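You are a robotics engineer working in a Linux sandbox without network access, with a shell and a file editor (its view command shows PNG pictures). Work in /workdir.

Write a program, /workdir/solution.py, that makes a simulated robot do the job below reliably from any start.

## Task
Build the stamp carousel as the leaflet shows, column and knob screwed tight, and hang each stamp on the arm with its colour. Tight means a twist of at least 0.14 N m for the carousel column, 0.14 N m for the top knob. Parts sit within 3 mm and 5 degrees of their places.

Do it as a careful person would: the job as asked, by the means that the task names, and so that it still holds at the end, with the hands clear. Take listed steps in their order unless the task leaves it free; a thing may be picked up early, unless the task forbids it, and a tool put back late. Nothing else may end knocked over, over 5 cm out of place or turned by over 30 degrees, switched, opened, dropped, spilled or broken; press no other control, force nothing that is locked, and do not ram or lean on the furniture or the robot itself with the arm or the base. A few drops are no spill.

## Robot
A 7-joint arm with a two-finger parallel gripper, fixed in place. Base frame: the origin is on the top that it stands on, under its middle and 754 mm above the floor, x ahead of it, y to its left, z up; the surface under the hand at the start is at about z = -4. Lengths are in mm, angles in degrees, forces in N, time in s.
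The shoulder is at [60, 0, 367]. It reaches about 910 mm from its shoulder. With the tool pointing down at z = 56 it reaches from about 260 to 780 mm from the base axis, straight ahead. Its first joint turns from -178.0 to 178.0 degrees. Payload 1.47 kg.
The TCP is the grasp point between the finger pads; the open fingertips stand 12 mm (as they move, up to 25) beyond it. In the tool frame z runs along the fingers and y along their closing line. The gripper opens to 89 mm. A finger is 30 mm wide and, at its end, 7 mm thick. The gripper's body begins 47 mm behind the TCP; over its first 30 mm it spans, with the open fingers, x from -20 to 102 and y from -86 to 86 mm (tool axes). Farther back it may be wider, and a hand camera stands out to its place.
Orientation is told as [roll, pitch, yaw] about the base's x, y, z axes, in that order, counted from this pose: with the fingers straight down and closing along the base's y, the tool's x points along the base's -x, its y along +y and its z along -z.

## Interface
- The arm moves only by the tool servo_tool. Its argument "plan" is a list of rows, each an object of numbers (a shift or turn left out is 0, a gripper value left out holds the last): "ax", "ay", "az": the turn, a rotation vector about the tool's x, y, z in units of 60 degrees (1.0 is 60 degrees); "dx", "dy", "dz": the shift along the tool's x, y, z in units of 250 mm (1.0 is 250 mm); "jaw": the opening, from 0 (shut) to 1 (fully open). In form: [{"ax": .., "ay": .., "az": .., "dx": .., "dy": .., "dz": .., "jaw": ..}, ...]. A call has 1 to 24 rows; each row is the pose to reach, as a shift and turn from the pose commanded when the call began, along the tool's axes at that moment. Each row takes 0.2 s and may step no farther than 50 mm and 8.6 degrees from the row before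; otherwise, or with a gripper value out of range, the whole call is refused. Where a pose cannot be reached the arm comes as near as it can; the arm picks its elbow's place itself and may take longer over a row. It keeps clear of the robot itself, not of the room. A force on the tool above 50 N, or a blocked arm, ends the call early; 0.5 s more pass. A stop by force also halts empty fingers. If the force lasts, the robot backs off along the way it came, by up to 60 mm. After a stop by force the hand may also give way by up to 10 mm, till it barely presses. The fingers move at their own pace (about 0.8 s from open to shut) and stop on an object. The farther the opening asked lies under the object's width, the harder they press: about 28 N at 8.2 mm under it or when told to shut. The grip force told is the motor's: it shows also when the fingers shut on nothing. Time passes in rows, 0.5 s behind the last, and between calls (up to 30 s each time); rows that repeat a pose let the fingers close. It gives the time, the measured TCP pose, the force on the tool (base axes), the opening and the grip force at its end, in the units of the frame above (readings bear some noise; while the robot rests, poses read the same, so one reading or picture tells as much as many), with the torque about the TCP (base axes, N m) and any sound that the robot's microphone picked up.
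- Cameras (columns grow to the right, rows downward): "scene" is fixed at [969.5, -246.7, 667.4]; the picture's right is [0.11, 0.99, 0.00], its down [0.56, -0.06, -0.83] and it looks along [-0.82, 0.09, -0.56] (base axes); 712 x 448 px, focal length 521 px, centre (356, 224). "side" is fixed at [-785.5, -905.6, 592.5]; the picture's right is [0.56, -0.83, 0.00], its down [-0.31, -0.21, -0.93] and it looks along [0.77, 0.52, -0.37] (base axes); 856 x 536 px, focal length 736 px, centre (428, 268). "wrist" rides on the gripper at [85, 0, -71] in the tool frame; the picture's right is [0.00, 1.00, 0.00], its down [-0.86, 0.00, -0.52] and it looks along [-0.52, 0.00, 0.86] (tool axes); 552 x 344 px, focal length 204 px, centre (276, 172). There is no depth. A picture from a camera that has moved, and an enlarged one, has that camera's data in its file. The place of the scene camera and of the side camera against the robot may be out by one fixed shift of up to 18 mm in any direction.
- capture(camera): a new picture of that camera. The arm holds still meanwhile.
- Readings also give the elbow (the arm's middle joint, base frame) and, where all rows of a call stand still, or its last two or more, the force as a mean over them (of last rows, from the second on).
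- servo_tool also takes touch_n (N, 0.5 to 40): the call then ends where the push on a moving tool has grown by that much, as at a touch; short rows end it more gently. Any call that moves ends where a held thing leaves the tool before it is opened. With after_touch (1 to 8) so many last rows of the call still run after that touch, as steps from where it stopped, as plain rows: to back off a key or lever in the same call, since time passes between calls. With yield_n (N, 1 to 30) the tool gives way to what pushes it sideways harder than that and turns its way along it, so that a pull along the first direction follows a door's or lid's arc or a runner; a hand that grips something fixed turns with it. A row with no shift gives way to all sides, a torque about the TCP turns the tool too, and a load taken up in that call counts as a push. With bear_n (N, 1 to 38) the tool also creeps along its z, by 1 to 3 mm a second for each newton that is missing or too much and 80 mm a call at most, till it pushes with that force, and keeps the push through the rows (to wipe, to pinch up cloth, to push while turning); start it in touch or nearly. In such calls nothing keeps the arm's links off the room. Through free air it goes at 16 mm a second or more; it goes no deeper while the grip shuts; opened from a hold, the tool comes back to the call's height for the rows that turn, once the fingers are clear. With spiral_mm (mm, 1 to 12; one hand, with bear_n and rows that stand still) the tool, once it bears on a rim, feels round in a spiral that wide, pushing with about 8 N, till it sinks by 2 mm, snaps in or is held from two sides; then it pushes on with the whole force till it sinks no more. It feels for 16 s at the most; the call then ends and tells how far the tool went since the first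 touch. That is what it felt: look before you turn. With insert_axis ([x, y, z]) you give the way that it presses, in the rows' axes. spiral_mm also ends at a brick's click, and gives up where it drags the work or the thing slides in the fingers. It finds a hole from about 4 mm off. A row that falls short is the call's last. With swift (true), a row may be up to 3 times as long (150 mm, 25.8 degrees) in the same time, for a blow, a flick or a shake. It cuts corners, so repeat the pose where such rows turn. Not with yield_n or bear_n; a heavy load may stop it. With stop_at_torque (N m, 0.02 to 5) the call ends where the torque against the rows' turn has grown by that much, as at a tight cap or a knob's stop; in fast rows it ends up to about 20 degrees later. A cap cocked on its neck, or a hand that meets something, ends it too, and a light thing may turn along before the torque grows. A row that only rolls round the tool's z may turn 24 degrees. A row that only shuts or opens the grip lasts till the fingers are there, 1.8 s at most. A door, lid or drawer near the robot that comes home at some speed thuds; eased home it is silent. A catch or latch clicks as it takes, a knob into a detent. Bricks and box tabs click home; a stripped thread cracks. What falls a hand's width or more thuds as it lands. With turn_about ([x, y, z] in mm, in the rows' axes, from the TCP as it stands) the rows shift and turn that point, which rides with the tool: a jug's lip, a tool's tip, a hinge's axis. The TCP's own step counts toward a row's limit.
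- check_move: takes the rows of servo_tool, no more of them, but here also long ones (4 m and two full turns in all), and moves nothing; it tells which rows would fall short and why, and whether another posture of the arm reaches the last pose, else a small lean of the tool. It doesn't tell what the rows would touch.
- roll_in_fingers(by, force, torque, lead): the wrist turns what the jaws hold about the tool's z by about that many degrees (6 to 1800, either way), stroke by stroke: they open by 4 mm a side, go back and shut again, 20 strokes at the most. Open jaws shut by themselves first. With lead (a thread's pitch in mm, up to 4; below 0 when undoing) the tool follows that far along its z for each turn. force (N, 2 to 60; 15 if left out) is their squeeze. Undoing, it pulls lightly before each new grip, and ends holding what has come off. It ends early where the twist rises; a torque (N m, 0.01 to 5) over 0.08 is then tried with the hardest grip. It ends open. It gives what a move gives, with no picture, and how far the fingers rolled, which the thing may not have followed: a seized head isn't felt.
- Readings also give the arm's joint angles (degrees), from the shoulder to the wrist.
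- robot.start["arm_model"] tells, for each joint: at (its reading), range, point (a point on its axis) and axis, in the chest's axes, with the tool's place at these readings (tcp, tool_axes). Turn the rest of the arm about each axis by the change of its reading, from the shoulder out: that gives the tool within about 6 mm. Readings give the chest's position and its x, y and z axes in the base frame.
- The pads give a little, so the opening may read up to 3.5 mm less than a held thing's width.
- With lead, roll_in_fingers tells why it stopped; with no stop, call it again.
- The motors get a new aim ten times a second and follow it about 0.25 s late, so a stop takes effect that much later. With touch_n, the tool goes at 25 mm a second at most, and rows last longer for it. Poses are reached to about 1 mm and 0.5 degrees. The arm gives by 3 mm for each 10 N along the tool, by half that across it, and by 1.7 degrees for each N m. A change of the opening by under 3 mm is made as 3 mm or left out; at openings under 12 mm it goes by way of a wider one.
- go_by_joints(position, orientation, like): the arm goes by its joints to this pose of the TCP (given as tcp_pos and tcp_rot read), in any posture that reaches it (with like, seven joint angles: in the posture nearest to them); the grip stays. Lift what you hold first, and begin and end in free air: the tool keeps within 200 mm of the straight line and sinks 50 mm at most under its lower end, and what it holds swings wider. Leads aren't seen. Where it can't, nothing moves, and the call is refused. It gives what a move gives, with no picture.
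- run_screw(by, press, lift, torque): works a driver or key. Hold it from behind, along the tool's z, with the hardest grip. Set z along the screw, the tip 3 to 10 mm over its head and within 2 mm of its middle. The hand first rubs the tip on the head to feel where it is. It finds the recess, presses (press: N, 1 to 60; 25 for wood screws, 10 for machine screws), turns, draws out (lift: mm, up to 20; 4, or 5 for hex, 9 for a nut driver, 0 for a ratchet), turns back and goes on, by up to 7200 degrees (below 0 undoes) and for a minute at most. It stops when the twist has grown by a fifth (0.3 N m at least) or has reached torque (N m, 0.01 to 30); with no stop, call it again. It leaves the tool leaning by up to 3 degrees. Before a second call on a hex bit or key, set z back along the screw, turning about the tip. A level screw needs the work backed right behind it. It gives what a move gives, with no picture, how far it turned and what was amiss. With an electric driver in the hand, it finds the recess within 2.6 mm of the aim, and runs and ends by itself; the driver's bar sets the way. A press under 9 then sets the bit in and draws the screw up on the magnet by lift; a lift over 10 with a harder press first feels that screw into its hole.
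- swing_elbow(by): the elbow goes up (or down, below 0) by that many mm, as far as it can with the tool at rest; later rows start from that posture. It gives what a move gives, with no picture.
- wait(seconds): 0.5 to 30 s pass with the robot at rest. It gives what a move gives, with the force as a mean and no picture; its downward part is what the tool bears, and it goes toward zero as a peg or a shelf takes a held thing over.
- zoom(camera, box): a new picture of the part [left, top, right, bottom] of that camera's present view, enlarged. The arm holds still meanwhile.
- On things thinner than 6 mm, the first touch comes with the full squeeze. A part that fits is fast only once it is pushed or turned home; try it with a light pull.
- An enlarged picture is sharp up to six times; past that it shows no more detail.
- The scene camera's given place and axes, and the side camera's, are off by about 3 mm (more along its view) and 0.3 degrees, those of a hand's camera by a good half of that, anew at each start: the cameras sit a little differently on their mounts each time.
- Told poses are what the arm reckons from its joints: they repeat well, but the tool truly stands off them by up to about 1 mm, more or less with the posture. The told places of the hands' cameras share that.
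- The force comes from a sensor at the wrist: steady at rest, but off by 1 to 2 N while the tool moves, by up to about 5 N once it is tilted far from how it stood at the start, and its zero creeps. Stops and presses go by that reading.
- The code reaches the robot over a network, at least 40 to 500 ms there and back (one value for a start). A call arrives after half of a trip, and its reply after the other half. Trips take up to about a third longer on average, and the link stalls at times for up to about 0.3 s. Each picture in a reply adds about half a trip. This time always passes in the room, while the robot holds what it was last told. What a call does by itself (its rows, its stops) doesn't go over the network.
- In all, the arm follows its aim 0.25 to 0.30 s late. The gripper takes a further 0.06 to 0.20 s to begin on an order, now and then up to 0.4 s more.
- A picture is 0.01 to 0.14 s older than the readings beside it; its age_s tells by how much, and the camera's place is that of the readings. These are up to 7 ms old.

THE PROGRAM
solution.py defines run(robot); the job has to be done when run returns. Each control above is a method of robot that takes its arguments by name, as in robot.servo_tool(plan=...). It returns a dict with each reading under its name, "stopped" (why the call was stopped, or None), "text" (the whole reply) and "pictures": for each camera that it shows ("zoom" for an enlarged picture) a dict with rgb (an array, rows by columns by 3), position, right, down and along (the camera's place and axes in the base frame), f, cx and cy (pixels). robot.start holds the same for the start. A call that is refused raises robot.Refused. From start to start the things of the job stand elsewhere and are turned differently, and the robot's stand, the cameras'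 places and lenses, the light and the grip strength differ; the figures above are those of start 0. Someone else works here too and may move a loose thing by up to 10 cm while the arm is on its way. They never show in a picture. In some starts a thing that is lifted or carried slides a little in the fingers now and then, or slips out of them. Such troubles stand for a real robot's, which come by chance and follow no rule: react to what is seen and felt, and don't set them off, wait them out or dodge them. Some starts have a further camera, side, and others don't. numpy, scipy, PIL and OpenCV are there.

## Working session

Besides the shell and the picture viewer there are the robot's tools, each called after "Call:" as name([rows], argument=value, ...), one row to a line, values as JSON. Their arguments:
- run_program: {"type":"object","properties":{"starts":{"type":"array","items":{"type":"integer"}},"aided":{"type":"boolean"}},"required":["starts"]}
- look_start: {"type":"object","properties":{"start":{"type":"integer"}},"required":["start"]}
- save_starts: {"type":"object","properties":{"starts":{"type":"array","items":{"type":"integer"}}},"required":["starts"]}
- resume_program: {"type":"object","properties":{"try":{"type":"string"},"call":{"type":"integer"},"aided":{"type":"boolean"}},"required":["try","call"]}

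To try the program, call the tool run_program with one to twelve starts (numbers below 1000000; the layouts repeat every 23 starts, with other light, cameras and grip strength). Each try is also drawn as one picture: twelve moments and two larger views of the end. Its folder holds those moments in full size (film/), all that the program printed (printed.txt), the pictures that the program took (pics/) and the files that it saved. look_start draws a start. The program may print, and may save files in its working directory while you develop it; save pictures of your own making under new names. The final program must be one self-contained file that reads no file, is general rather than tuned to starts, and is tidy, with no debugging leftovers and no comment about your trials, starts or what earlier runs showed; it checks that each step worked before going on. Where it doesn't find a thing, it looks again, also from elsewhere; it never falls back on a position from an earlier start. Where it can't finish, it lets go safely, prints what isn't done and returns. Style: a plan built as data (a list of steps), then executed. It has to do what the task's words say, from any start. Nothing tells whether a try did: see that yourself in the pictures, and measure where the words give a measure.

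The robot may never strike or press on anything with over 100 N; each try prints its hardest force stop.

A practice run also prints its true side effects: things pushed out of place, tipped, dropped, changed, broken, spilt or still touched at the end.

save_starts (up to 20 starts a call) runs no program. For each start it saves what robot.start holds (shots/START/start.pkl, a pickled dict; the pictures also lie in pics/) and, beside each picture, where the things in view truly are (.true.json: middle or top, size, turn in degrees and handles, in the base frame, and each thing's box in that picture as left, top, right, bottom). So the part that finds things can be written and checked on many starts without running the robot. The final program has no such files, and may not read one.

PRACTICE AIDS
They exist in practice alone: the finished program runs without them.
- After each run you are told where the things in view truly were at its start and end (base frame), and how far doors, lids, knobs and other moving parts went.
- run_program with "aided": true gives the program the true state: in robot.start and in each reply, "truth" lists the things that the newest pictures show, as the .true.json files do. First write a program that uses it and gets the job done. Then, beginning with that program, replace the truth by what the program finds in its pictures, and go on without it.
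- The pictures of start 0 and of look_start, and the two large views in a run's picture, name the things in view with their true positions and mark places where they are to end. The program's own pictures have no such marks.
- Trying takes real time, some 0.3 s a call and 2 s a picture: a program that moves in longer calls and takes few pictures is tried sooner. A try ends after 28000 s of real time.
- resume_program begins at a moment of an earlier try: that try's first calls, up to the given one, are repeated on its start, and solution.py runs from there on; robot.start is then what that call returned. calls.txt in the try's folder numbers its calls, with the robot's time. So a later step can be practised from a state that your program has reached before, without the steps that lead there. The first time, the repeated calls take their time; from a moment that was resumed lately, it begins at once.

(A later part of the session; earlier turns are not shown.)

```bash
cd /workdir && wc -l src/*.py dev/hooks.py && cat src/10_*.py src/20_*.py
```

```text
  128 src/10_head.py
  177 src/20_parts.py
  230 src/30_robot.py
  231 src/40_view.py
  202 src/50_scene.py
  222 src/60_planner.py
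  321 src/70_builder.py
   50 src/80_plan.py
   71 dev/hooks.py
 1632 total
"""Build the stamp carousel as its leaflet shows and hang each stamp on the arm with its colour.

Everything is found with the hand camera by fitting the outlines of the known parts to its
pictures. Lengths are in mm and angles in degrees; a pose is a 4 x 4 matrix in the base frame.
"""
import itertools
from dataclasses import dataclass
from functools import cached_property

import cv2
import numpy as np
from numpy.linalg import inv, norm
from scipy.optimize import least_squares
from scipy.spatial import ConvexHull
from scipy.spatial.transform import Rotation


class Trouble(Exception):
    """A step did not work as it should."""


# ---------------------------------------------------------------- geometry

UP = np.array([0.0, 0.0, 1.0])


def pose_at(position=(0, 0, 0), turn=(0, 0, 0)):
    """Pose from a position and a rotation vector; both may be stacked."""
    position, turn = np.broadcast_arrays(np.array(position, float), np.array(turn, float))
    pose = np.zeros(position.shape[:-1] + (4, 4))
    axes = Rotation.from_rotvec(np.radians(turn).reshape(-1, 3)).as_matrix()
    pose[..., :3, :3] = axes.reshape(position.shape + (3,))
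    pose[..., :3, 3] = position
    pose[..., 3, 3] = 1
    return pose


def spin(angle):
    return pose_at(turn=np.multiply.outer(angle, UP))


def shifted(pose, by):
    return pose_at(by) @ pose


def raised(pose, by):
    return shifted(pose, by * UP)


def carry(pose, points):
    """Points given in a pose's own frame, in the frame that the pose is given in."""
    points = np.asarray(points, float)
    if points.ndim == 1:
        return pose[..., :3, :3] @ points + pose[..., :3, 3]
    return points @ np.swapaxes(pose[..., :3, :3], -1, -2) + pose[..., None, :3, 3]


def turn_of(pose):
    return Rotation.from_matrix(pose[..., :3, :3]).as_rotvec(degrees=True)


def unwound_turns(poses):
    """Rotation vectors of a run of poses that go on past half a turn instead of jumping back."""
    turns = [np.zeros(3)]
    for turn in turn_of(poses):
        turns.append(min(turn, turn - 360 * unit(turn), key=lambda option: norm(option - turns[-1])))
    return np.array(turns[1:])


def apart(a, b):
    """Distance and angle between two poses."""
    return norm(a[:3, 3] - b[:3, 3]), norm(turn_of(inv(a) @ b))


def between(a, b, share):
    step = inv(a) @ b
    return a @ pose_at(np.multiply.outer(share, step[:3, 3]), np.multiply.outer(share, turn_of(step)))


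def tilt_of(pose):
    return np.degrees(np.arccos(np.clip(pose[..., 2, 2], -1, 1)))


def bearing(vector):
    return np.degrees(np.arctan2(vector[..., 1], vector[..., 0]))


def yaw_of(pose):
    """The turn about the vertical that is left when the pose's tilt is taken out."""
    return np.degrees(np.arctan2(pose[..., 1, 0] - pose[..., 0, 1], pose[..., 0, 0] + pose[..., 1, 1]))


def upright(pose):
    return pose_at(pose[:3, 3], yaw_of(pose) * UP)


def wrapped(angle):
    return (angle + 180) % 360 - 180


def unit(vectors):
    return vectors / np.maximum(norm(vectors, axis=-1, keepdims=True), 1e-9)


def circle(radius, height, angles):
    angles = np.radians(angles)
    return np.stack(np.broadcast_arrays(radius * np.cos(angles), radius * np.sin(angles), height), -1)


def shares(length, pitch):
    """Middles of the equal pieces, none longer than pitch, that a length divides into (0 to 1)."""
    count = max(1, int(np.ceil(length / pitch)))
    return (np.arange(count) + 0.5) / count


def grid(*axes):
    return np.array(list(itertools.product(*axes)), float)


def span(reach, pitch):
    count = int(round(reach / pitch))
    return np.arange(-count, count + 1) * pitch


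def sideways(reach, pitch=1):
    return grid(span(reach, pitch), span(reach, pitch), [0])


# ---------------------------------------------------------------- the parts

ARM_THICKNESS = 4.0
FORK = [(-11.6, 6.0), (-11.2, 7.2), (-5.6, 12.2), (1.9, 13.3), (14.9, 12.0), (15.8, 9.2),
        (9.4, 5.75), (4.9, 5.75), (1.2, 7.5), (-2.9, 6.8), (-6.1, 4.0), (-7.3, 0.0)]


@dataclass(frozen=True)
class Shape:
    """A body of revolution that stands on its origin; a wheel also has four forked arms."""

    profile: tuple          # (radius, height) from the bottom up
    rings: tuple = ()       # circles on the surface that show as edges
    seat: float = 0         # distance of a wheel's fork seats from its axis
    width: float = 0        # where it is gripped
    grip_height: float = 0  # where the fingertips cross its axis
    grip_shift: float = 11  # how far toward their lower corner leaning fingers take it
    tilts: tuple = ()       # at which it comes to rest when it does not stand

    @cached_property
    def radii(self):
        return np.array(self.profile, float)[:, 0]

    @cached_property
    def heights(self):
        return np.array(self.profile, float)[:, 1]

    @property
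    def height(self):
        return self.heights[-1]

    @property
    def radius(self):
        return self.seat + 18 if self.seat else self.radii.max()

    @property
    def middle(self):
        return self.height / 2 * UP

    @cached_property
    def cloud(self):
        """Points spread over the surface."""
        points = [[self.height * UP]]
        for low, high in itertools.pairwise(np.array(self.profile, float)):
            for r, z in np.linspace(low, high, 2 + int(norm(high - low) / 10)):
                points.append(circle(r, z, 360 * shares(2 * np.pi * r, min(9, 1.1 * r))))
        if self.seat:
            arm = [(x, y) for x in np.arange(18, self.seat - 10, 8) for y in (-6, 6)]
            arm += [(self.seat + x, side * y) for x, y in FORK[2:5] + [(8, 12.7)] for side in (-1, 1)]
            points += list(carry(spin(np.arange(4) * 90), np.insert(arm, 2, ARM_THICKNESS, axis=1)))
        return np.unique(np.concatenate(points).round(2), axis=0)

    @cached_property
    def boxes(self):
        """Lower and upper corners of two crossed boxes that about hold the shape."""
        long, short = self.radius, 13.5 if self.seat else 0.6 * self.radius
        return np.array([[(-x, -y, 0), (x, y, self.height)] for x, y in ((long, short), (short, long))])

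    def stances(self, tilts):
        """Poses in which it rests at these tilts, turned every way, with its middle over the origin."""
        turns = np.arange(0, 90, 3) if self.seat else 360 * shares(np.pi * self.height, 4)
        poses = np.concatenate([spin(turns if self.seat or tilt % 180 else [0]) @ pose_at(turn=(0, tilt, 0))
                                for tilt in tilts]) @ pose_at(-self.middle)
        return shifted(poses, np.outer(-carry(poses, self.cloud)[..., 2].min(1), UP))

    def hides(self, points, eye, margin=-0.25):
        """Which points lie behind this shape as the eye sees it (all in the shape's frame)."""
        rays = unit(eye - points)
        flat = rays[:, :2]
        nearest = -np.sum(points[:, :2] * flat, 1) / np.maximum(np.sum(flat ** 2, 1), 1e-9)
        rise = np.where(abs(rays[:, 2:]) < 1e-6, 1e-6, rays[:, 2:])
        ways = np.c_[(self.heights - points[:, 2:]) / rise, nearest]
        probes = points[:, None] + ways[..., None] * rays[:, None]
        radii = np.c_[np.tile(self.radii, (len(points), 1)),
                      np.interp(probes[:, -1, 2], self.heights, self.radii, left=-99, right=-99)]
        hidden = np.any((ways > 1.2) & (norm(probes[..., :2], axis=2) < radii + margin), axis=1)
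        if self.seat:
            way = (ARM_THICKNESS / 2 - points[:, 2:]) / rise
            across, along = np.sort(abs(points + way * rays)[:, :2], axis=1).T
            half_width = np.where(along > self.seat - 12, 13.5, 6.5) + margin
            hidden |= (way[:, 0] > 6) & (along < self.seat + 16 + margin) & (across < half_width)
        return hidden

    def outline(self, eye, pitch):
        """Points on the edges that the eye sees, and the edges' directions there."""
        edges = [*self._round_edges(eye, pitch), *self._arm_edges(eye, pitch)]
        points = np.concatenate([p for p, _ in edges])
        directions = np.concatenate([np.broadcast_to(d, p.shape) for p, d in edges])
        seen = ~self.hides(points, eye)
        return points[seen], unit(directions[seen])

    def _round_edges(self, eye, pitch):
        distance, toward = norm(eye[:2]) + 1e-6, bearing(eye)
        corners = np.array([(0, 0), *self.profile, (0, self.height)], float)

        def faces(k, angles):
            (r, z), (dr, dz) = corners[k], corners[k + 1] - corners[k]
            return dz * (distance * np.cos(np.radians(angles - toward)) - r) > dr * (eye[2] - z)

        for k, (r, z) in enumerate(self.profile, 1):
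            angles = 360 * shares(2 * np.pi * r, pitch)
            if (r, z) not in self.rings:
                angles = angles[faces(k - 1, angles) != faces(k, angles)]
                yield circle(r, z, angles), circle(1, 0, angles + 90)
            dr, dz = corners[k + 1] - corners[k]
            cosine = (r + dr * (eye[2] - z) / dz) / distance if dz else 2
            for side in (-1, 1) if abs(cosine) < 1 else ():
                angle, part = toward + side * np.degrees(np.arccos(cosine)), shares(dz, pitch)
                yield circle(r + dr * part, z + dz * part, angle), circle(dr, dz, angle)
        for r, z in self.rings:
            angles = 360 * shares(2 * np.pi * max(r, 10), pitch)
            yield circle(r, z, angles), circle(1, 0, angles + 90)

    def _arm_edges(self, eye, pitch):
        half = np.array([(11, 6, 0)] + [(self.seat + x, y, 0) for x, y in FORK])
        for turn in spin(np.arange(4) * 90) if self.seat else ():
            for a, b in itertools.pairwise(carry(turn, np.r_[half, half[-2::-1] * (1, -1, 1)])):
                wall_shows = np.cross(UP, b - a) @ (eye - a) > 0
                level = ARM_THICKNESS * (wall_shows != (eye[2] > 0))
                yield a + np.outer(shares(norm(b - a), pitch), b - a) + level * UP, b - a


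def stamp_shape(radius, shoulder):
    profile = ((radius - 1, 0), (radius - 1, 2), (radius, 2), (radius, shoulder), (4.5, 21), (4.5, 45),
               (9.5, 50), (11.5, 51.5), (11.5, 63.5), (9, 67))
    return Shape(profile, width=23, grip_height=53.5, tilts=(90 + 1.15 * (radius - 11.5),))


def wheel_shape(seat):
    return Shape(((12, 0), (12, 22)), ((5.6, 21.5),), seat, width=24, grip_height=10.5, grip_shift=3)


FOOT = Shape(((69, 0), (69, 9), (15.5, 14), (13, 20), (4, 20), (4, 25.5), (3, 28)), ((4, 20),))
COLUMN = Shape(((12.2, 0), (12.2, 31), (9, 36), (9, 75), (5, 75), (5, 191), (4, 192.5), (4, 198), (3, 200.5)),
               ((12.2, 31), (9, 36), (9, 75), (5, 191), (3, 200.5)), width=10, grip_height=166, tilts=(92.6,))
SPACER = Shape(((8.75, 0), (8.75, 72)), ((8.75, 72), (5.6, 71.5)), width=17.6, grip_height=50, tilts=(90,))
KNOB = Shape(((13.7, 0), (13.7, 16.4), (8.5, 21)), ((13.7, 16.4),), width=28, grip_height=4.5, tilts=(22, 36, 90, 180))
LARGE_WHEEL, SMALL_WHEEL = wheel_shape(64), wheel_shape(40)
LARGE_STAMP, SMALL_STAMP = stamp_shape(18, 14), stamp_shape(12, 14)

# The colours of a wheel's arms, anticlockwise from its x axis. The leaflet's view from above
# has the two lists lying over each other.
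ARM_COLOURS = {"large wheel": ("red", "blue", "green", "yellow"),
               "small wheel": ("orange", "purple", "teal", "white")}
FORKS = {f"{colour} stamp": (wheel, 90 * k)
         for wheel, colours in ARM_COLOURS.items() for k, colour in enumerate(colours)}
SHAPES = {"foot": FOOT, "column": COLUMN, "large wheel": LARGE_WHEEL, "spacer": SPACER,
          "small wheel": SMALL_WHEEL, "knob": KNOB,
          **{name: LARGE_STAMP if wheel == "large wheel" else SMALL_STAMP for name, (wheel, _) in FORKS.items()}}
ORDER = ("column", "large wheel", "yellow stamp", "green stamp", "blue stamp", "red stamp",
         "spacer", "small wheel", "knob", "white stamp", "teal stamp", "purple stamp", "orange stamp")
STACK = {"column": 20, "large wheel": 95, "spacer": 117, "small wheel": 189, "knob": 212.5}
COLUMN_TOP = STACK["column"] + COLUMN.height
THREAD_LENGTH = {"column": 4.5, "knob": 7.5}
THREAD_PITCH = 1.25
STAMP_HANGS_AT = 47.8  # the height on a stamp that rests on the top of its fork
BOARD_SIZE = (180, 60, 12)
PEG_HEIGHT = 19


@dataclass(eq=False)
class Part:
    name: str
    shape: Shape
    pose: np.ndarray = None  # where it was last seen
    quality: float = 0       # how well it showed; zero while it is missing
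    mounted: bool = False

    @property
    def middle(self):
        return carry(self.pose, self.shape.middle)

    @property
    def cloud(self):
        return carry(self.pose, self.shape.cloud)
```

```bash
cd /workdir && cat src/30_*.py src/40_*.py
```

```text
# ---------------------------------------------------------------- the robot

FULL_GAP = 89.0
PALM = 46.0  # behind the TCP
GIVE = np.array([0.15, 0.15, 0.3])  # of the arm with the fingers down, in mm for each newton
FINGERS_DOWN = pose_at(turn=(180, 0, 0))  # with the camera toward +x
ZERO_ORIENTATION = np.diag([-1.0, 1.0, -1.0])
PLATE = np.array([(-140, -135, 50), (140, 215, 100)], float)  # lower and upper corner of the arm's base plate
POLE = np.array([-100.0, 170.0])


def fingertip(gap):
    """How far the fingertips stand beyond the TCP at this opening."""
    return 25 - (gap - 14) ** 2 / 433


def hand_axes(heading, lean):
    """Fingers down with the camera toward the heading; the hand leans toward the camera by lean."""
    return spin(heading) @ pose_at(turn=np.multiply.outer(lean, (0, 1, 0))) @ FINGERS_DOWN


def finger_boxes(gap):
    """Lower and upper corners of boxes that hold the fingers and the palm."""
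    half, tip = gap / 2, fingertip(gap)
    finger = np.array([[(-16, half, tip - 40), (16, half + 7, tip)],
                       [(-9, half, tip - 45), (9, half + 14, tip - 7)],
                       [(-16, half, -PALM), (16, half + 20, tip - 35)],
                       [(-7, half, -65 - 0.3 * gap), (7, 55 + 0.36 * gap, tip - 47)]])
    return np.concatenate([finger, np.sort(finger * (1, -1, 1), axis=1), [[(-25, -51, -83), (25, 51, -PALM)]]])


def hand_boxes(gap):
    """The same for the whole hand with its camera and the wrist."""
    return np.concatenate([finger_boxes(gap),
                           [[(-37, -51, -150), (37, 51, -83)], [(-48, -55, -290), (48, 55, -150)],
                            [(-55, -19, -125), (-28, 19, -83)], [(30, -8, -125), (85, 8, -88)],
                            [(77, -18, -99), (110, 18, -66)]]])


class OpenFingers:
    """The edges of the fully open fingers that the hand camera sees against the background."""

    middle, height, seat = np.zeros(3), 35, 0
    EDGES = np.array([[(-11, 44.4, 12.3), (11, 44.4, 12.3)], [(-14.5, 44.4, -22), (-14.5, 44.4, 9)],
                      [(16, 51.4, -6), (16, 51.4, 8)]])

    def outline(self, eye, pitch):
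        start, end = np.r_[self.EDGES, self.EDGES * (1, -1, 1)].swapaxes(0, 1)
        points = start + np.multiply.outer(shares(40, pitch), end - start)
        return points.reshape(-1, 3), np.tile(unit(end - start), (len(points), 1))


def length_to_segment(points, a, b):
    share = np.clip(np.sum((points - a) * (b - a), -1) / np.sum((b - a) ** 2 + 1e-9, -1), 0, 1)
    return norm(points - a - share[..., None] * (b - a), axis=-1)


class Chain:
    """The arm's kinematics, for many postures at once."""

    def __init__(self, start):
        model = start["arm_model"]
        chest = np.array(start["chest position"])
        self.rest, self.limits = np.array(model["at"]), np.array(model["range"])
        self.points, self.axes = model["point"] + chest, unit(np.array(model["axis"]))
        self.tool = pose_at(model["tcp"] + chest, turn_of(np.array(model["tool_axes"]).T))
        self.shoulder = self.points[0]

    def forward(self, joints):
        """Tool poses, and a point and the axis of each joint."""
        link, points, axes = np.eye(4), [], []
        for point, axis, angle in zip(self.points, self.axes, (joints - self.rest).T):
            link = link @ pose_at(point, np.outer(angle, axis)) @ pose_at(-point)
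            points.append(carry(link, point))
            axes.append(link[:, :3, :3] @ axis)
        return link @ self.tool, np.stack(points, 1), np.stack(axes, 1)

    def solve(self, goals, joints=None, swivel=None):
        """Postures for the goals, and how awkward each one is.

        They are those nearest to joints, or else those with the third joint at swivel.
        """
        rounds, free = 12, np.ones((len(goals), 7, 1), bool)
        if joints is None:
            rounds, outward = 35, bearing(goals[:, :3, 3] - self.shoulder)
            joints = np.tile([0.0, -10, 0, 130, 0, 55, 0], (len(goals), 1))
            joints[:, 0], joints[:, 6] = outward, wrapped(outward - yaw_of(goals @ FINGERS_DOWN))
        for left in range(rounds, -1, -1):
            tools, points, axes = self.forward(joints)
            miss = np.c_[(goals - tools)[:, :3, 3] / 5, turn_of(goals @ inv(tools))]
            sweep = np.radians(np.cross(axes, tools[:, None, :3, 3] - points)) / 5
            transposed = np.concatenate([sweep, axes], 2) * free
            jacobian = transposed.swapaxes(1, 2)
            wish = np.zeros(joints.shape + (1,))
            if swivel is not None and left > 4:
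                wish[:, 2, 0], wish[:, 4, 0] = 0.5 * (swivel - joints[:, 2]), -0.2 * joints[:, 4]
            gain = np.linalg.solve(jacobian @ transposed + 1e-3 * np.eye(6), miss[..., None] - jacobian @ wish)
            step = (wish + transposed @ gain)[..., 0]
            joints = joints + step * 15 / np.maximum(15, abs(step).max(1, keepdims=True))
            folded = joints[:, 3] > self.limits[3, 1] - 2
            joints[folded, 3], free[folded, 3] = self.limits[3, 1] - 2, False
        return joints, np.where(norm(miss, axis=1) < 0.2, self.awkwardness(joints, points, axes), np.inf)

    def awkwardness(self, joints, points, axes):
        """Grows as a posture nears a joint's end, full stretch or the robot's own body."""
        elbow, wrist, flange = points[:, 3], points[:, 4], points[:, 6]
        housing = elbow + 30 * (unit(wrist - elbow) - axes[:, 3])
        trunk = self.shoulder * (1, 1, 0), self.shoulder
        play = np.minimum(joints - self.limits[:, 0], self.limits[:, 1] - joints)
        room = np.c_[(play - (5, 3, 5, 1.5, 5, 5, 8)) / (25, 20, 25, 8, 90, 25, 35),
                     (length_to_segment(wrist, *trunk) - 132) / 30,
                     (length_to_segment(flange, *trunk) - 135) / 30,
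                     (646 - norm(wrist - self.shoulder, axis=1)) / 25,
                     (length_to_segment(POLE, self.shoulder[:2], housing[:, :2]) - 125) / 45,
                     (elbow[:, 2] - 300) / 80]
        cost = 4 * np.sum(np.clip(1 - room, 0, 1) ** 2, 1) + (abs(joints[:, 2]) + abs(joints[:, 4])) / 60
        return np.where(room.min(1) > 0, cost + abs(joints[:, 6]) / 200, np.inf)


class Arm:
    """Moves the robot and keeps its latest readings."""

    def __init__(self, robot):
        self.robot, self.reading = robot, robot.start
        self.aim = self.pose  # the pose last commanded, from which the next rows count
        self.hitch = None     # why the last move ended early

    @property
    def pose(self):
        turn = Rotation.from_euler("xyz", self.reading["tcp_rot"], degrees=True).as_matrix()
        return pose_at(self.reading["tcp_pos"], turn_of(turn @ ZERO_ORIENTATION))

    @property
    def joints(self):
        return np.array(self.reading["joint angles"])

    @property
    def gap(self):
        return self.reading["finger_gap"]

    @property
    def force(self):
        return np.array(self.reading.get("mean force", self.reading["force"]))

    @property
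    def twist(self):
        """The torque that works against a clockwise turn about the vertical."""
        return self.reading["ft_torque"][2]

    @property
    def on_aim(self):
        distance, angle = apart(self.pose, self.aim)
        return distance < 2.5 + 0.8 * norm(self.force) and angle < 1.5 + 0.2 * norm(self.force)

    @staticmethod
    def rows(steps):
        rows = np.c_[steps[:, :3, 3] / 250, unwound_turns(steps) / 60].tolist()
        return [dict(zip(("dx", "dy", "dz", "ax", "ay", "az"), row)) for row in rows]

    def servo(self, steps, **options):
        """Goes through poses given in the frame of the aim; tells whether it got to the last."""
        self.reading = self.robot.servo_tool(plan=self.rows(steps), **options)
        self.aim, self.hitch = self.aim @ steps[-1], self.reading["stopped"]
        if not self.hitch and "out of reach" in self.reading["text"]:
            self.hitch = "the arm fell short of its goal"
        if self.hitch:
            self.aim = self.pose
            return False
        if not self.on_aim:
            self.rest()
        if norm(self.force) < 2:
            self.aim = between(self.aim, self.pose, 0.35 if self.on_aim else 0.7)
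        return True

    def follow(self, path, pace=45, turn_pace=8, **options):
        """Goes straight from pose to pose, so many mm and degrees a row; tells whether it got there."""
        poses = []
        for a, b in itertools.pairwise([self.aim, *path]):
            distance, angle = apart(a, b)
            count = int(max(distance / pace, angle / turn_pace)) + 1
            poses += list(between(a, b, np.arange(1, count + 1) / count))
        while poses:
            steps = inv(self.aim) @ np.array(poses[:24])
            fits = norm(np.diff(unwound_turns(steps), axis=0, prepend=0), axis=1) < turn_pace + 0.5
            steps = steps[np.logical_and.accumulate(fits)]
            if not self.servo(steps, **options):
                return False
            del poses[:len(steps)]
        return True

    def can_follow(self, path):
        return "fall short" not in self.robot.check_move(plan=self.rows(inv(self.aim) @ path))["text"]

    def take_posture(self, goal, joints):
        angles = Rotation.from_matrix(goal[:3, :3] @ ZERO_ORIENTATION).as_euler("xyz", degrees=True)
        try:
            self.reading = self.robot.go_by_joints(position=goal[:3, 3].tolist(), orientation=angles.tolist(),
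                                                   like=joints.tolist())
        except self.robot.Refused:
            return False
        self.aim = self.pose
        return not self.reading["stopped"]

    def set_gap(self, gap):
        self.reading = self.robot.servo_tool(plan=[{"jaw": float(min(1, gap / FULL_GAP))}])

    def roll(self, angle, turn_pace=23, lead=0, **options):
        """Turns clockwise about the tool's own axis; tells whether it turned all the way."""
        angles = np.outer(np.linspace(0, angle, 3)[1:], UP)
        return self.follow(self.aim @ pose_at(angles * lead / 360, angles), turn_pace=turn_pace, **options)

    def bear(self, force):
        """Springs the arm against what the hand touches until that pushes back with this force."""
        for _ in range(5):
            excess = self.force - force
            if norm(excess) < 3:
                return
            self.follow([shifted(self.aim, GIVE * np.clip(excess, -12, 12))], pace=2)

    def feel_down(self):
        """Feels round on a rim until the load sinks over it, and pushes on downward."""
        self.reading = self.robot.servo_tool(plan=[{}, {}], bear_n=5, spiral_mm=3,
                                             insert_axis=(-self.aim[2, :3]).tolist())
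        P('FEEL', self.reading['stopped'], self.reading.get('the tool went since the first touch'))  #DEV
        self.aim = self.pose

    def rest(self):
        self.reading = self.robot.wait(seconds=0.5)


# ---------------------------------------------------------------- pictures

# Colours as logarithms of their red, green and blue against those of the desk.
COLOURS = {"red": (0.0, -0.92, -0.9), "blue": (-0.95, -0.52, 0.06), "green": (-0.92, -0.25, -0.72),
           "yellow": (0.24, 0.08, -1.01), "orange": (0.27, -0.29, -0.9), "purple": (-0.35, -0.63, 0.0),
           "teal": (-1.09, -0.24, -0.15), "white": (0.26, 0.32, 0.34)}


def darker(tones):
    return -tones.max(-1) / 3


def more_vivid(tones):
    return np.ptp(tones, axis=-1) / 2


def warmer(tones):
    return (tones[..., 0] - tones[..., 2]) / 2


def camera_pose(picture):
    axes = np.c_[picture["right"], picture["down"], picture["along"]]
    return pose_at(picture["position"], turn_of(axes))


def sample(image, pixels):
    """The image's values at the pixels; zero outside of it."""
    form = pixels.shape[:-1] + image.shape[2:]
    if not pixels.size:
        return np.zeros(form)
    return cv2.remap(image, pixels.reshape(len(pixels), -1, 2).astype(np.float32), None, cv2.INTER_LINEAR).reshape(form)


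def colour_distance(seen, name):
    """How far a colour lies from a named one, whatever its brightness."""
    seen, named = seen - np.mean(seen), COLOURS[name] - np.mean(COLOURS[name])
    return norm(seen / max(norm(seen), 0.35) - named / max(norm(named), 0.35))


@dataclass
class Sighting:
    """Where a shape fits a picture, the share of its outline that shows, and the edges found."""

    pose: np.ndarray
    quality: float = 0
    points: np.ndarray = None
    pixels: np.ndarray = None
    normals: np.ndarray = None
    tool: np.ndarray = None

    def misses(self, view, pose):
        """How far from the edges, in pixels, the outline runs with the shape at that pose."""
        return np.sum((view.pixels(carry(pose, self.points)) - self.pixels) * self.normals, -1)


class View:
    """One picture of the hand camera."""

    def __init__(self, picture, tool, mount, hand):
        self.tool, self.camera = tool, tool @ mount
        self.focal, self.centre = picture["f"], np.array([picture["cx"], picture["cy"]]) - 0.5
        self.image = picture["rgb"].astype(np.float32)
        self.free = np.zeros(self.image.shape[:2], np.float32)
        self.free[3:-3, 3:-3] = 1
        for box in hand:
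            corners = self.pixels(carry(self.tool, grid(*box.T)))
            cv2.fillConvexPoly(self.free, cv2.convexHull(corners.round().astype(np.int32)), 0)

    @property
    def eye(self):
        return self.camera[:3, 3]

    def pixels(self, points):
        local = carry(inv(self.camera), points)
        return self.centre + self.focal * local[..., :2] / np.maximum(local[..., 2:], 1)

    def scale(self, point):
        """Pixels to a millimetre at that point."""
        return self.focal / max(carry(inv(self.camera), point)[2], 1)

    def shows(self, points, others=()):
        """Which points are in the picture and not behind the hand, the robot's plate or the other parts."""
        seen = sample(self.free, self.pixels(points)) > 0.99
        walls = np.sort((PLATE[:, None] - points) / (self.eye - points + 1e-9), axis=0)
        seen &= np.maximum(walls[0].max(1), 0) > walls[1].min(1)
        for part in others:
            local = inv(part.pose)
            seen &= ~part.shape.hides(carry(local, points), carry(local, self.eye), margin=1)
        return seen

    def slopes(self, blur):
        """The picture's gradient, as products xx, xy and yy summed over the colours."""
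        smooth = cv2.GaussianBlur(self.image, (0, 0), blur)
        x, y = cv2.Sobel(smooth, -1, 1, 0, scale=blur / 8), cv2.Sobel(smooth, -1, 0, 1, scale=blur / 8)
        return np.dstack([np.mean(product, 2) * self.free for product in (x * x, x * y, y * y)])

    def edges(self, shape, pose, others, pitch):
        """The visible outline: points in the shape's frame, their pixels, and normals in the picture."""
        points, directions = shape.outline(carry(inv(pose), self.eye), pitch)
        seen = self.shows(carry(pose, points), others)
        pixels = self.pixels(carry(pose, points[seen]))
        along = unit(self.pixels(carry(pose, (points + 0.1 * directions)[seen])) - pixels)
        return points[seen], pixels, along[:, ::-1] * (1, -1), seen.mean()

    @staticmethod
    def across(slopes, normals):
        """Squared gradient along the normals, and how much it looks like an edge there (-1 to 1)."""
        x, y = normals.T
        square = np.sum(slopes * np.c_[x * x, 2 * x * y, y * y][:, None], 2)
        total = slopes[..., 0] + slopes[..., 2]
        return np.maximum(square, 0), (2 * square - total) / (total + 12)

    def match(self, shape, poses, shifts, others=(), pitch=1):
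        """The one of the poses, moved by one of the shifts, whose outline shows best."""
        blur = 0.8 * max(1, pitch * self.scale(carry(poses[0], shape.middle)))
        slopes, best, best_score = self.slopes(blur), poses[len(poses) // 2], 0
        for pose in poses:
            points, _, normals, share = self.edges(shape, pose, others, 4)
            if share > 0.3:
                pixels = self.pixels(carry(pose, points)[:, None] + shifts)
                scores = self.across(sample(slopes, pixels), normals)[1].mean(0) * share ** 0.25
                if scores.max() > best_score:
                    best, best_score = shifted(pose, shifts[scores.argmax()]), scores.max()
        return best

    def fit(self, shape, pose, play, others=(), frame=None):
        """Draws the outline onto the picture's edges.

        play tells how far the shape is apt to be off, along and about the axes of the frame.
        """
        frame = pose_at(carry(pose, shape.middle)) if frame is None else frame
        scale, slopes = self.scale(carry(pose, shape.middle)), self.slopes(1)
        tolerance = np.hypot(0.5, 0.25 * scale)

        def moved(steps):
            return frame @ pose_at((steps * play)[..., :3], (steps * play)[..., 3:]) @ inv(frame) @ pose

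        step = np.zeros(6)
        for reach in (2.5, 1.8, 1.2, 0.8, 0.8):
            points, pixels, normals, share = self.edges(shape, moved(step), others, 2)
            if share < 0.2:
                return Sighting(pose)
            offsets = span(reach * scale + 1.5, 0.5)
            square, likeness = self.across(sample(slopes, pixels[:, None] + offsets[:, None] * normals[:, None]), normals)
            low, mid, high = np.sqrt(square[:, :-2]), np.sqrt(square[:, 1:-1]), np.sqrt(square[:, 2:])
            merit = (mid >= low) * (mid > high) * (likeness[:, 1:-1] > 0.2) * mid ** 0.5
            pick = np.arange(len(points)), np.argmax(merit * np.exp(-(offsets[1:-1] / offsets[-1]) ** 2), 1)
            found = merit[pick] > 0
            peak = offsets[1:-1][pick[1]] + 0.25 * (high - low)[pick] / np.maximum(2 * mid - low - high, 1e-6)[pick]
            sighting = Sighting(pose, 0, points[found], (pixels + peak[:, None] * normals)[found], normals[found])
            for _ in range(4):
                misses = sighting.misses(self, moved(step + np.r_[np.zeros((1, 6)), np.eye(6)] / 100)) / tolerance
                jacobian, weights = (misses[1:] - misses[0]) * 100, 0.25 / (1 + (0.8 * misses[0] / reach) ** 2)
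                step -= np.linalg.solve(jacobian * weights @ jacobian.T + np.eye(6), jacobian @ (weights * misses[0]) + step)
        sighting.pose, sighting.tool = moved(step), self.tool
        sighting.quality = np.sum(abs(sighting.misses(self, sighting.pose)) < 2 * tolerance) / len(points)
        return sighting

    def locate(self, shape, pose, play, others=(), frame=None):
        """Seeks the shape within three times its play of the pose, and fits it there."""
        frame = pose_at(carry(pose, shape.middle)) if frame is None else frame
        reach = 3 * play * (play >= 2) * (1, 1, 1, 1, 1, bool(shape.seat))
        shifts = grid(span(reach[0], 1), span(reach[1], 1), span(reach[2], 3 if reach[1] else 1)) @ frame[:3, :3].T
        turns = grid(*(span(angle, min(3, 150 / shape.height)) for angle in reach[3:]))
        rough = self.match(shape, frame @ pose_at(turn=turns) @ inv(frame) @ pose, shifts, others)
        near, far = (self.fit(shape, start, play, others, frame) for start in (pose, rough))
        return far if far.quality > near.quality + 0.05 else near

    @cached_property
    def tones(self):
        return np.log(self.image + 12)

    def tones_at(self, points, others=()):
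        return sample(self.tones, self.pixels(points))[self.shows(points, others)]

    @cached_property
    def desk_tone(self):
        tones = self.tones[self.free > 0]
        return np.median(tones[tones.min(1) >= np.quantile(tones.min(1), 0.6)], 0)

    def spots(self, sign, level):
        """Places on the desk where the picture has a patch of that kind, the plainest first."""
        pitch = sign.outer / 6.4
        across = span(560, pitch)
        places = np.dstack(np.broadcast_arrays(self.eye[0] + across[:, None], self.eye[1] + across, level + sign.height))
        plan = sample(self.tones, np.clip(self.pixels(places), 0, np.array(self.free.shape[::-1]) - 1))
        plan = cv2.GaussianBlur(plan, (0, 0), 0.5)
        inner, outer = (np.array([np.roll(plan, step[:2].round().astype(int), (0, 1))
                                  for step in circle(radius / pitch, 0, np.arange(0, 360, 30))])
                        for radius in (sign.inner, sign.outer))
        light = outer.mean(-1) > self.desk_tone.mean() - 1.1
        score = np.quantile(sign.contrast(inner - outer) * light, 1 - sign.share, axis=0)
        peaks = (score == cv2.dilate(score, np.ones((7, 7)))) & (score > 0.06)
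        spots = places[peaks][np.argsort(-score[peaks])]
        return spots[self.shows(spots)]


class Camera:
    """Takes the hand camera's pictures."""

    def __init__(self, arm):
        self.arm, self.first = arm, arm.reading["pictures"]["wrist"]
        self.told_mount = self.mount = inv(arm.pose) @ camera_pose(self.first)

    def preview(self):
        """The geometry of the picture that would be taken now."""
        return View(self.first, self.arm.pose, self.mount, finger_boxes(self.arm.gap))

    def view(self, points=None, masked=True):
        """A new picture, enlarged round the points if they are given."""
        if points is None:
            picture = self.arm.robot.capture(camera="wrist")["pictures"]["wrist"]
        else:
            size, pixels = np.array(self.first["rgb"].shape[1::-1]), self.preview().pixels(points.reshape(-1, 3))
            low, high = np.clip([pixels.min(0) - 8, pixels.max(0) + 8], 0, size)
            half = size * max(np.max((high - low) / size), 1 / 6) / 2
            middle = np.clip((low + high) / 2, half, size - half)
            box = np.r_[middle - half, middle + half].round().astype(int).tolist()
            picture = self.arm.robot.zoom(camera="wrist", box=box)["pictures"]["zoom"]
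        hand = finger_boxes(self.arm.gap) if masked else ()
        return View(picture, camera_pose(picture) @ inv(self.told_mount), self.mount, hand)

    def calibrate(self):
        """Finds how the camera sits on its mount from the fully open fingers; tells whether they showed."""
        view = self.view(carry(self.arm.pose, grid((-18, 20), (-56, 56), (-24, 16))), masked=False)
        sighting = view.locate(OpenFingers(), view.tool, np.array([3, 3, 3, 0.1, 0.1, 0.1]), frame=view.camera)
        if sighting.quality > 0.65:
            self.mount = inv(sighting.pose) @ view.camera
        return sighting.quality > 0.65
```

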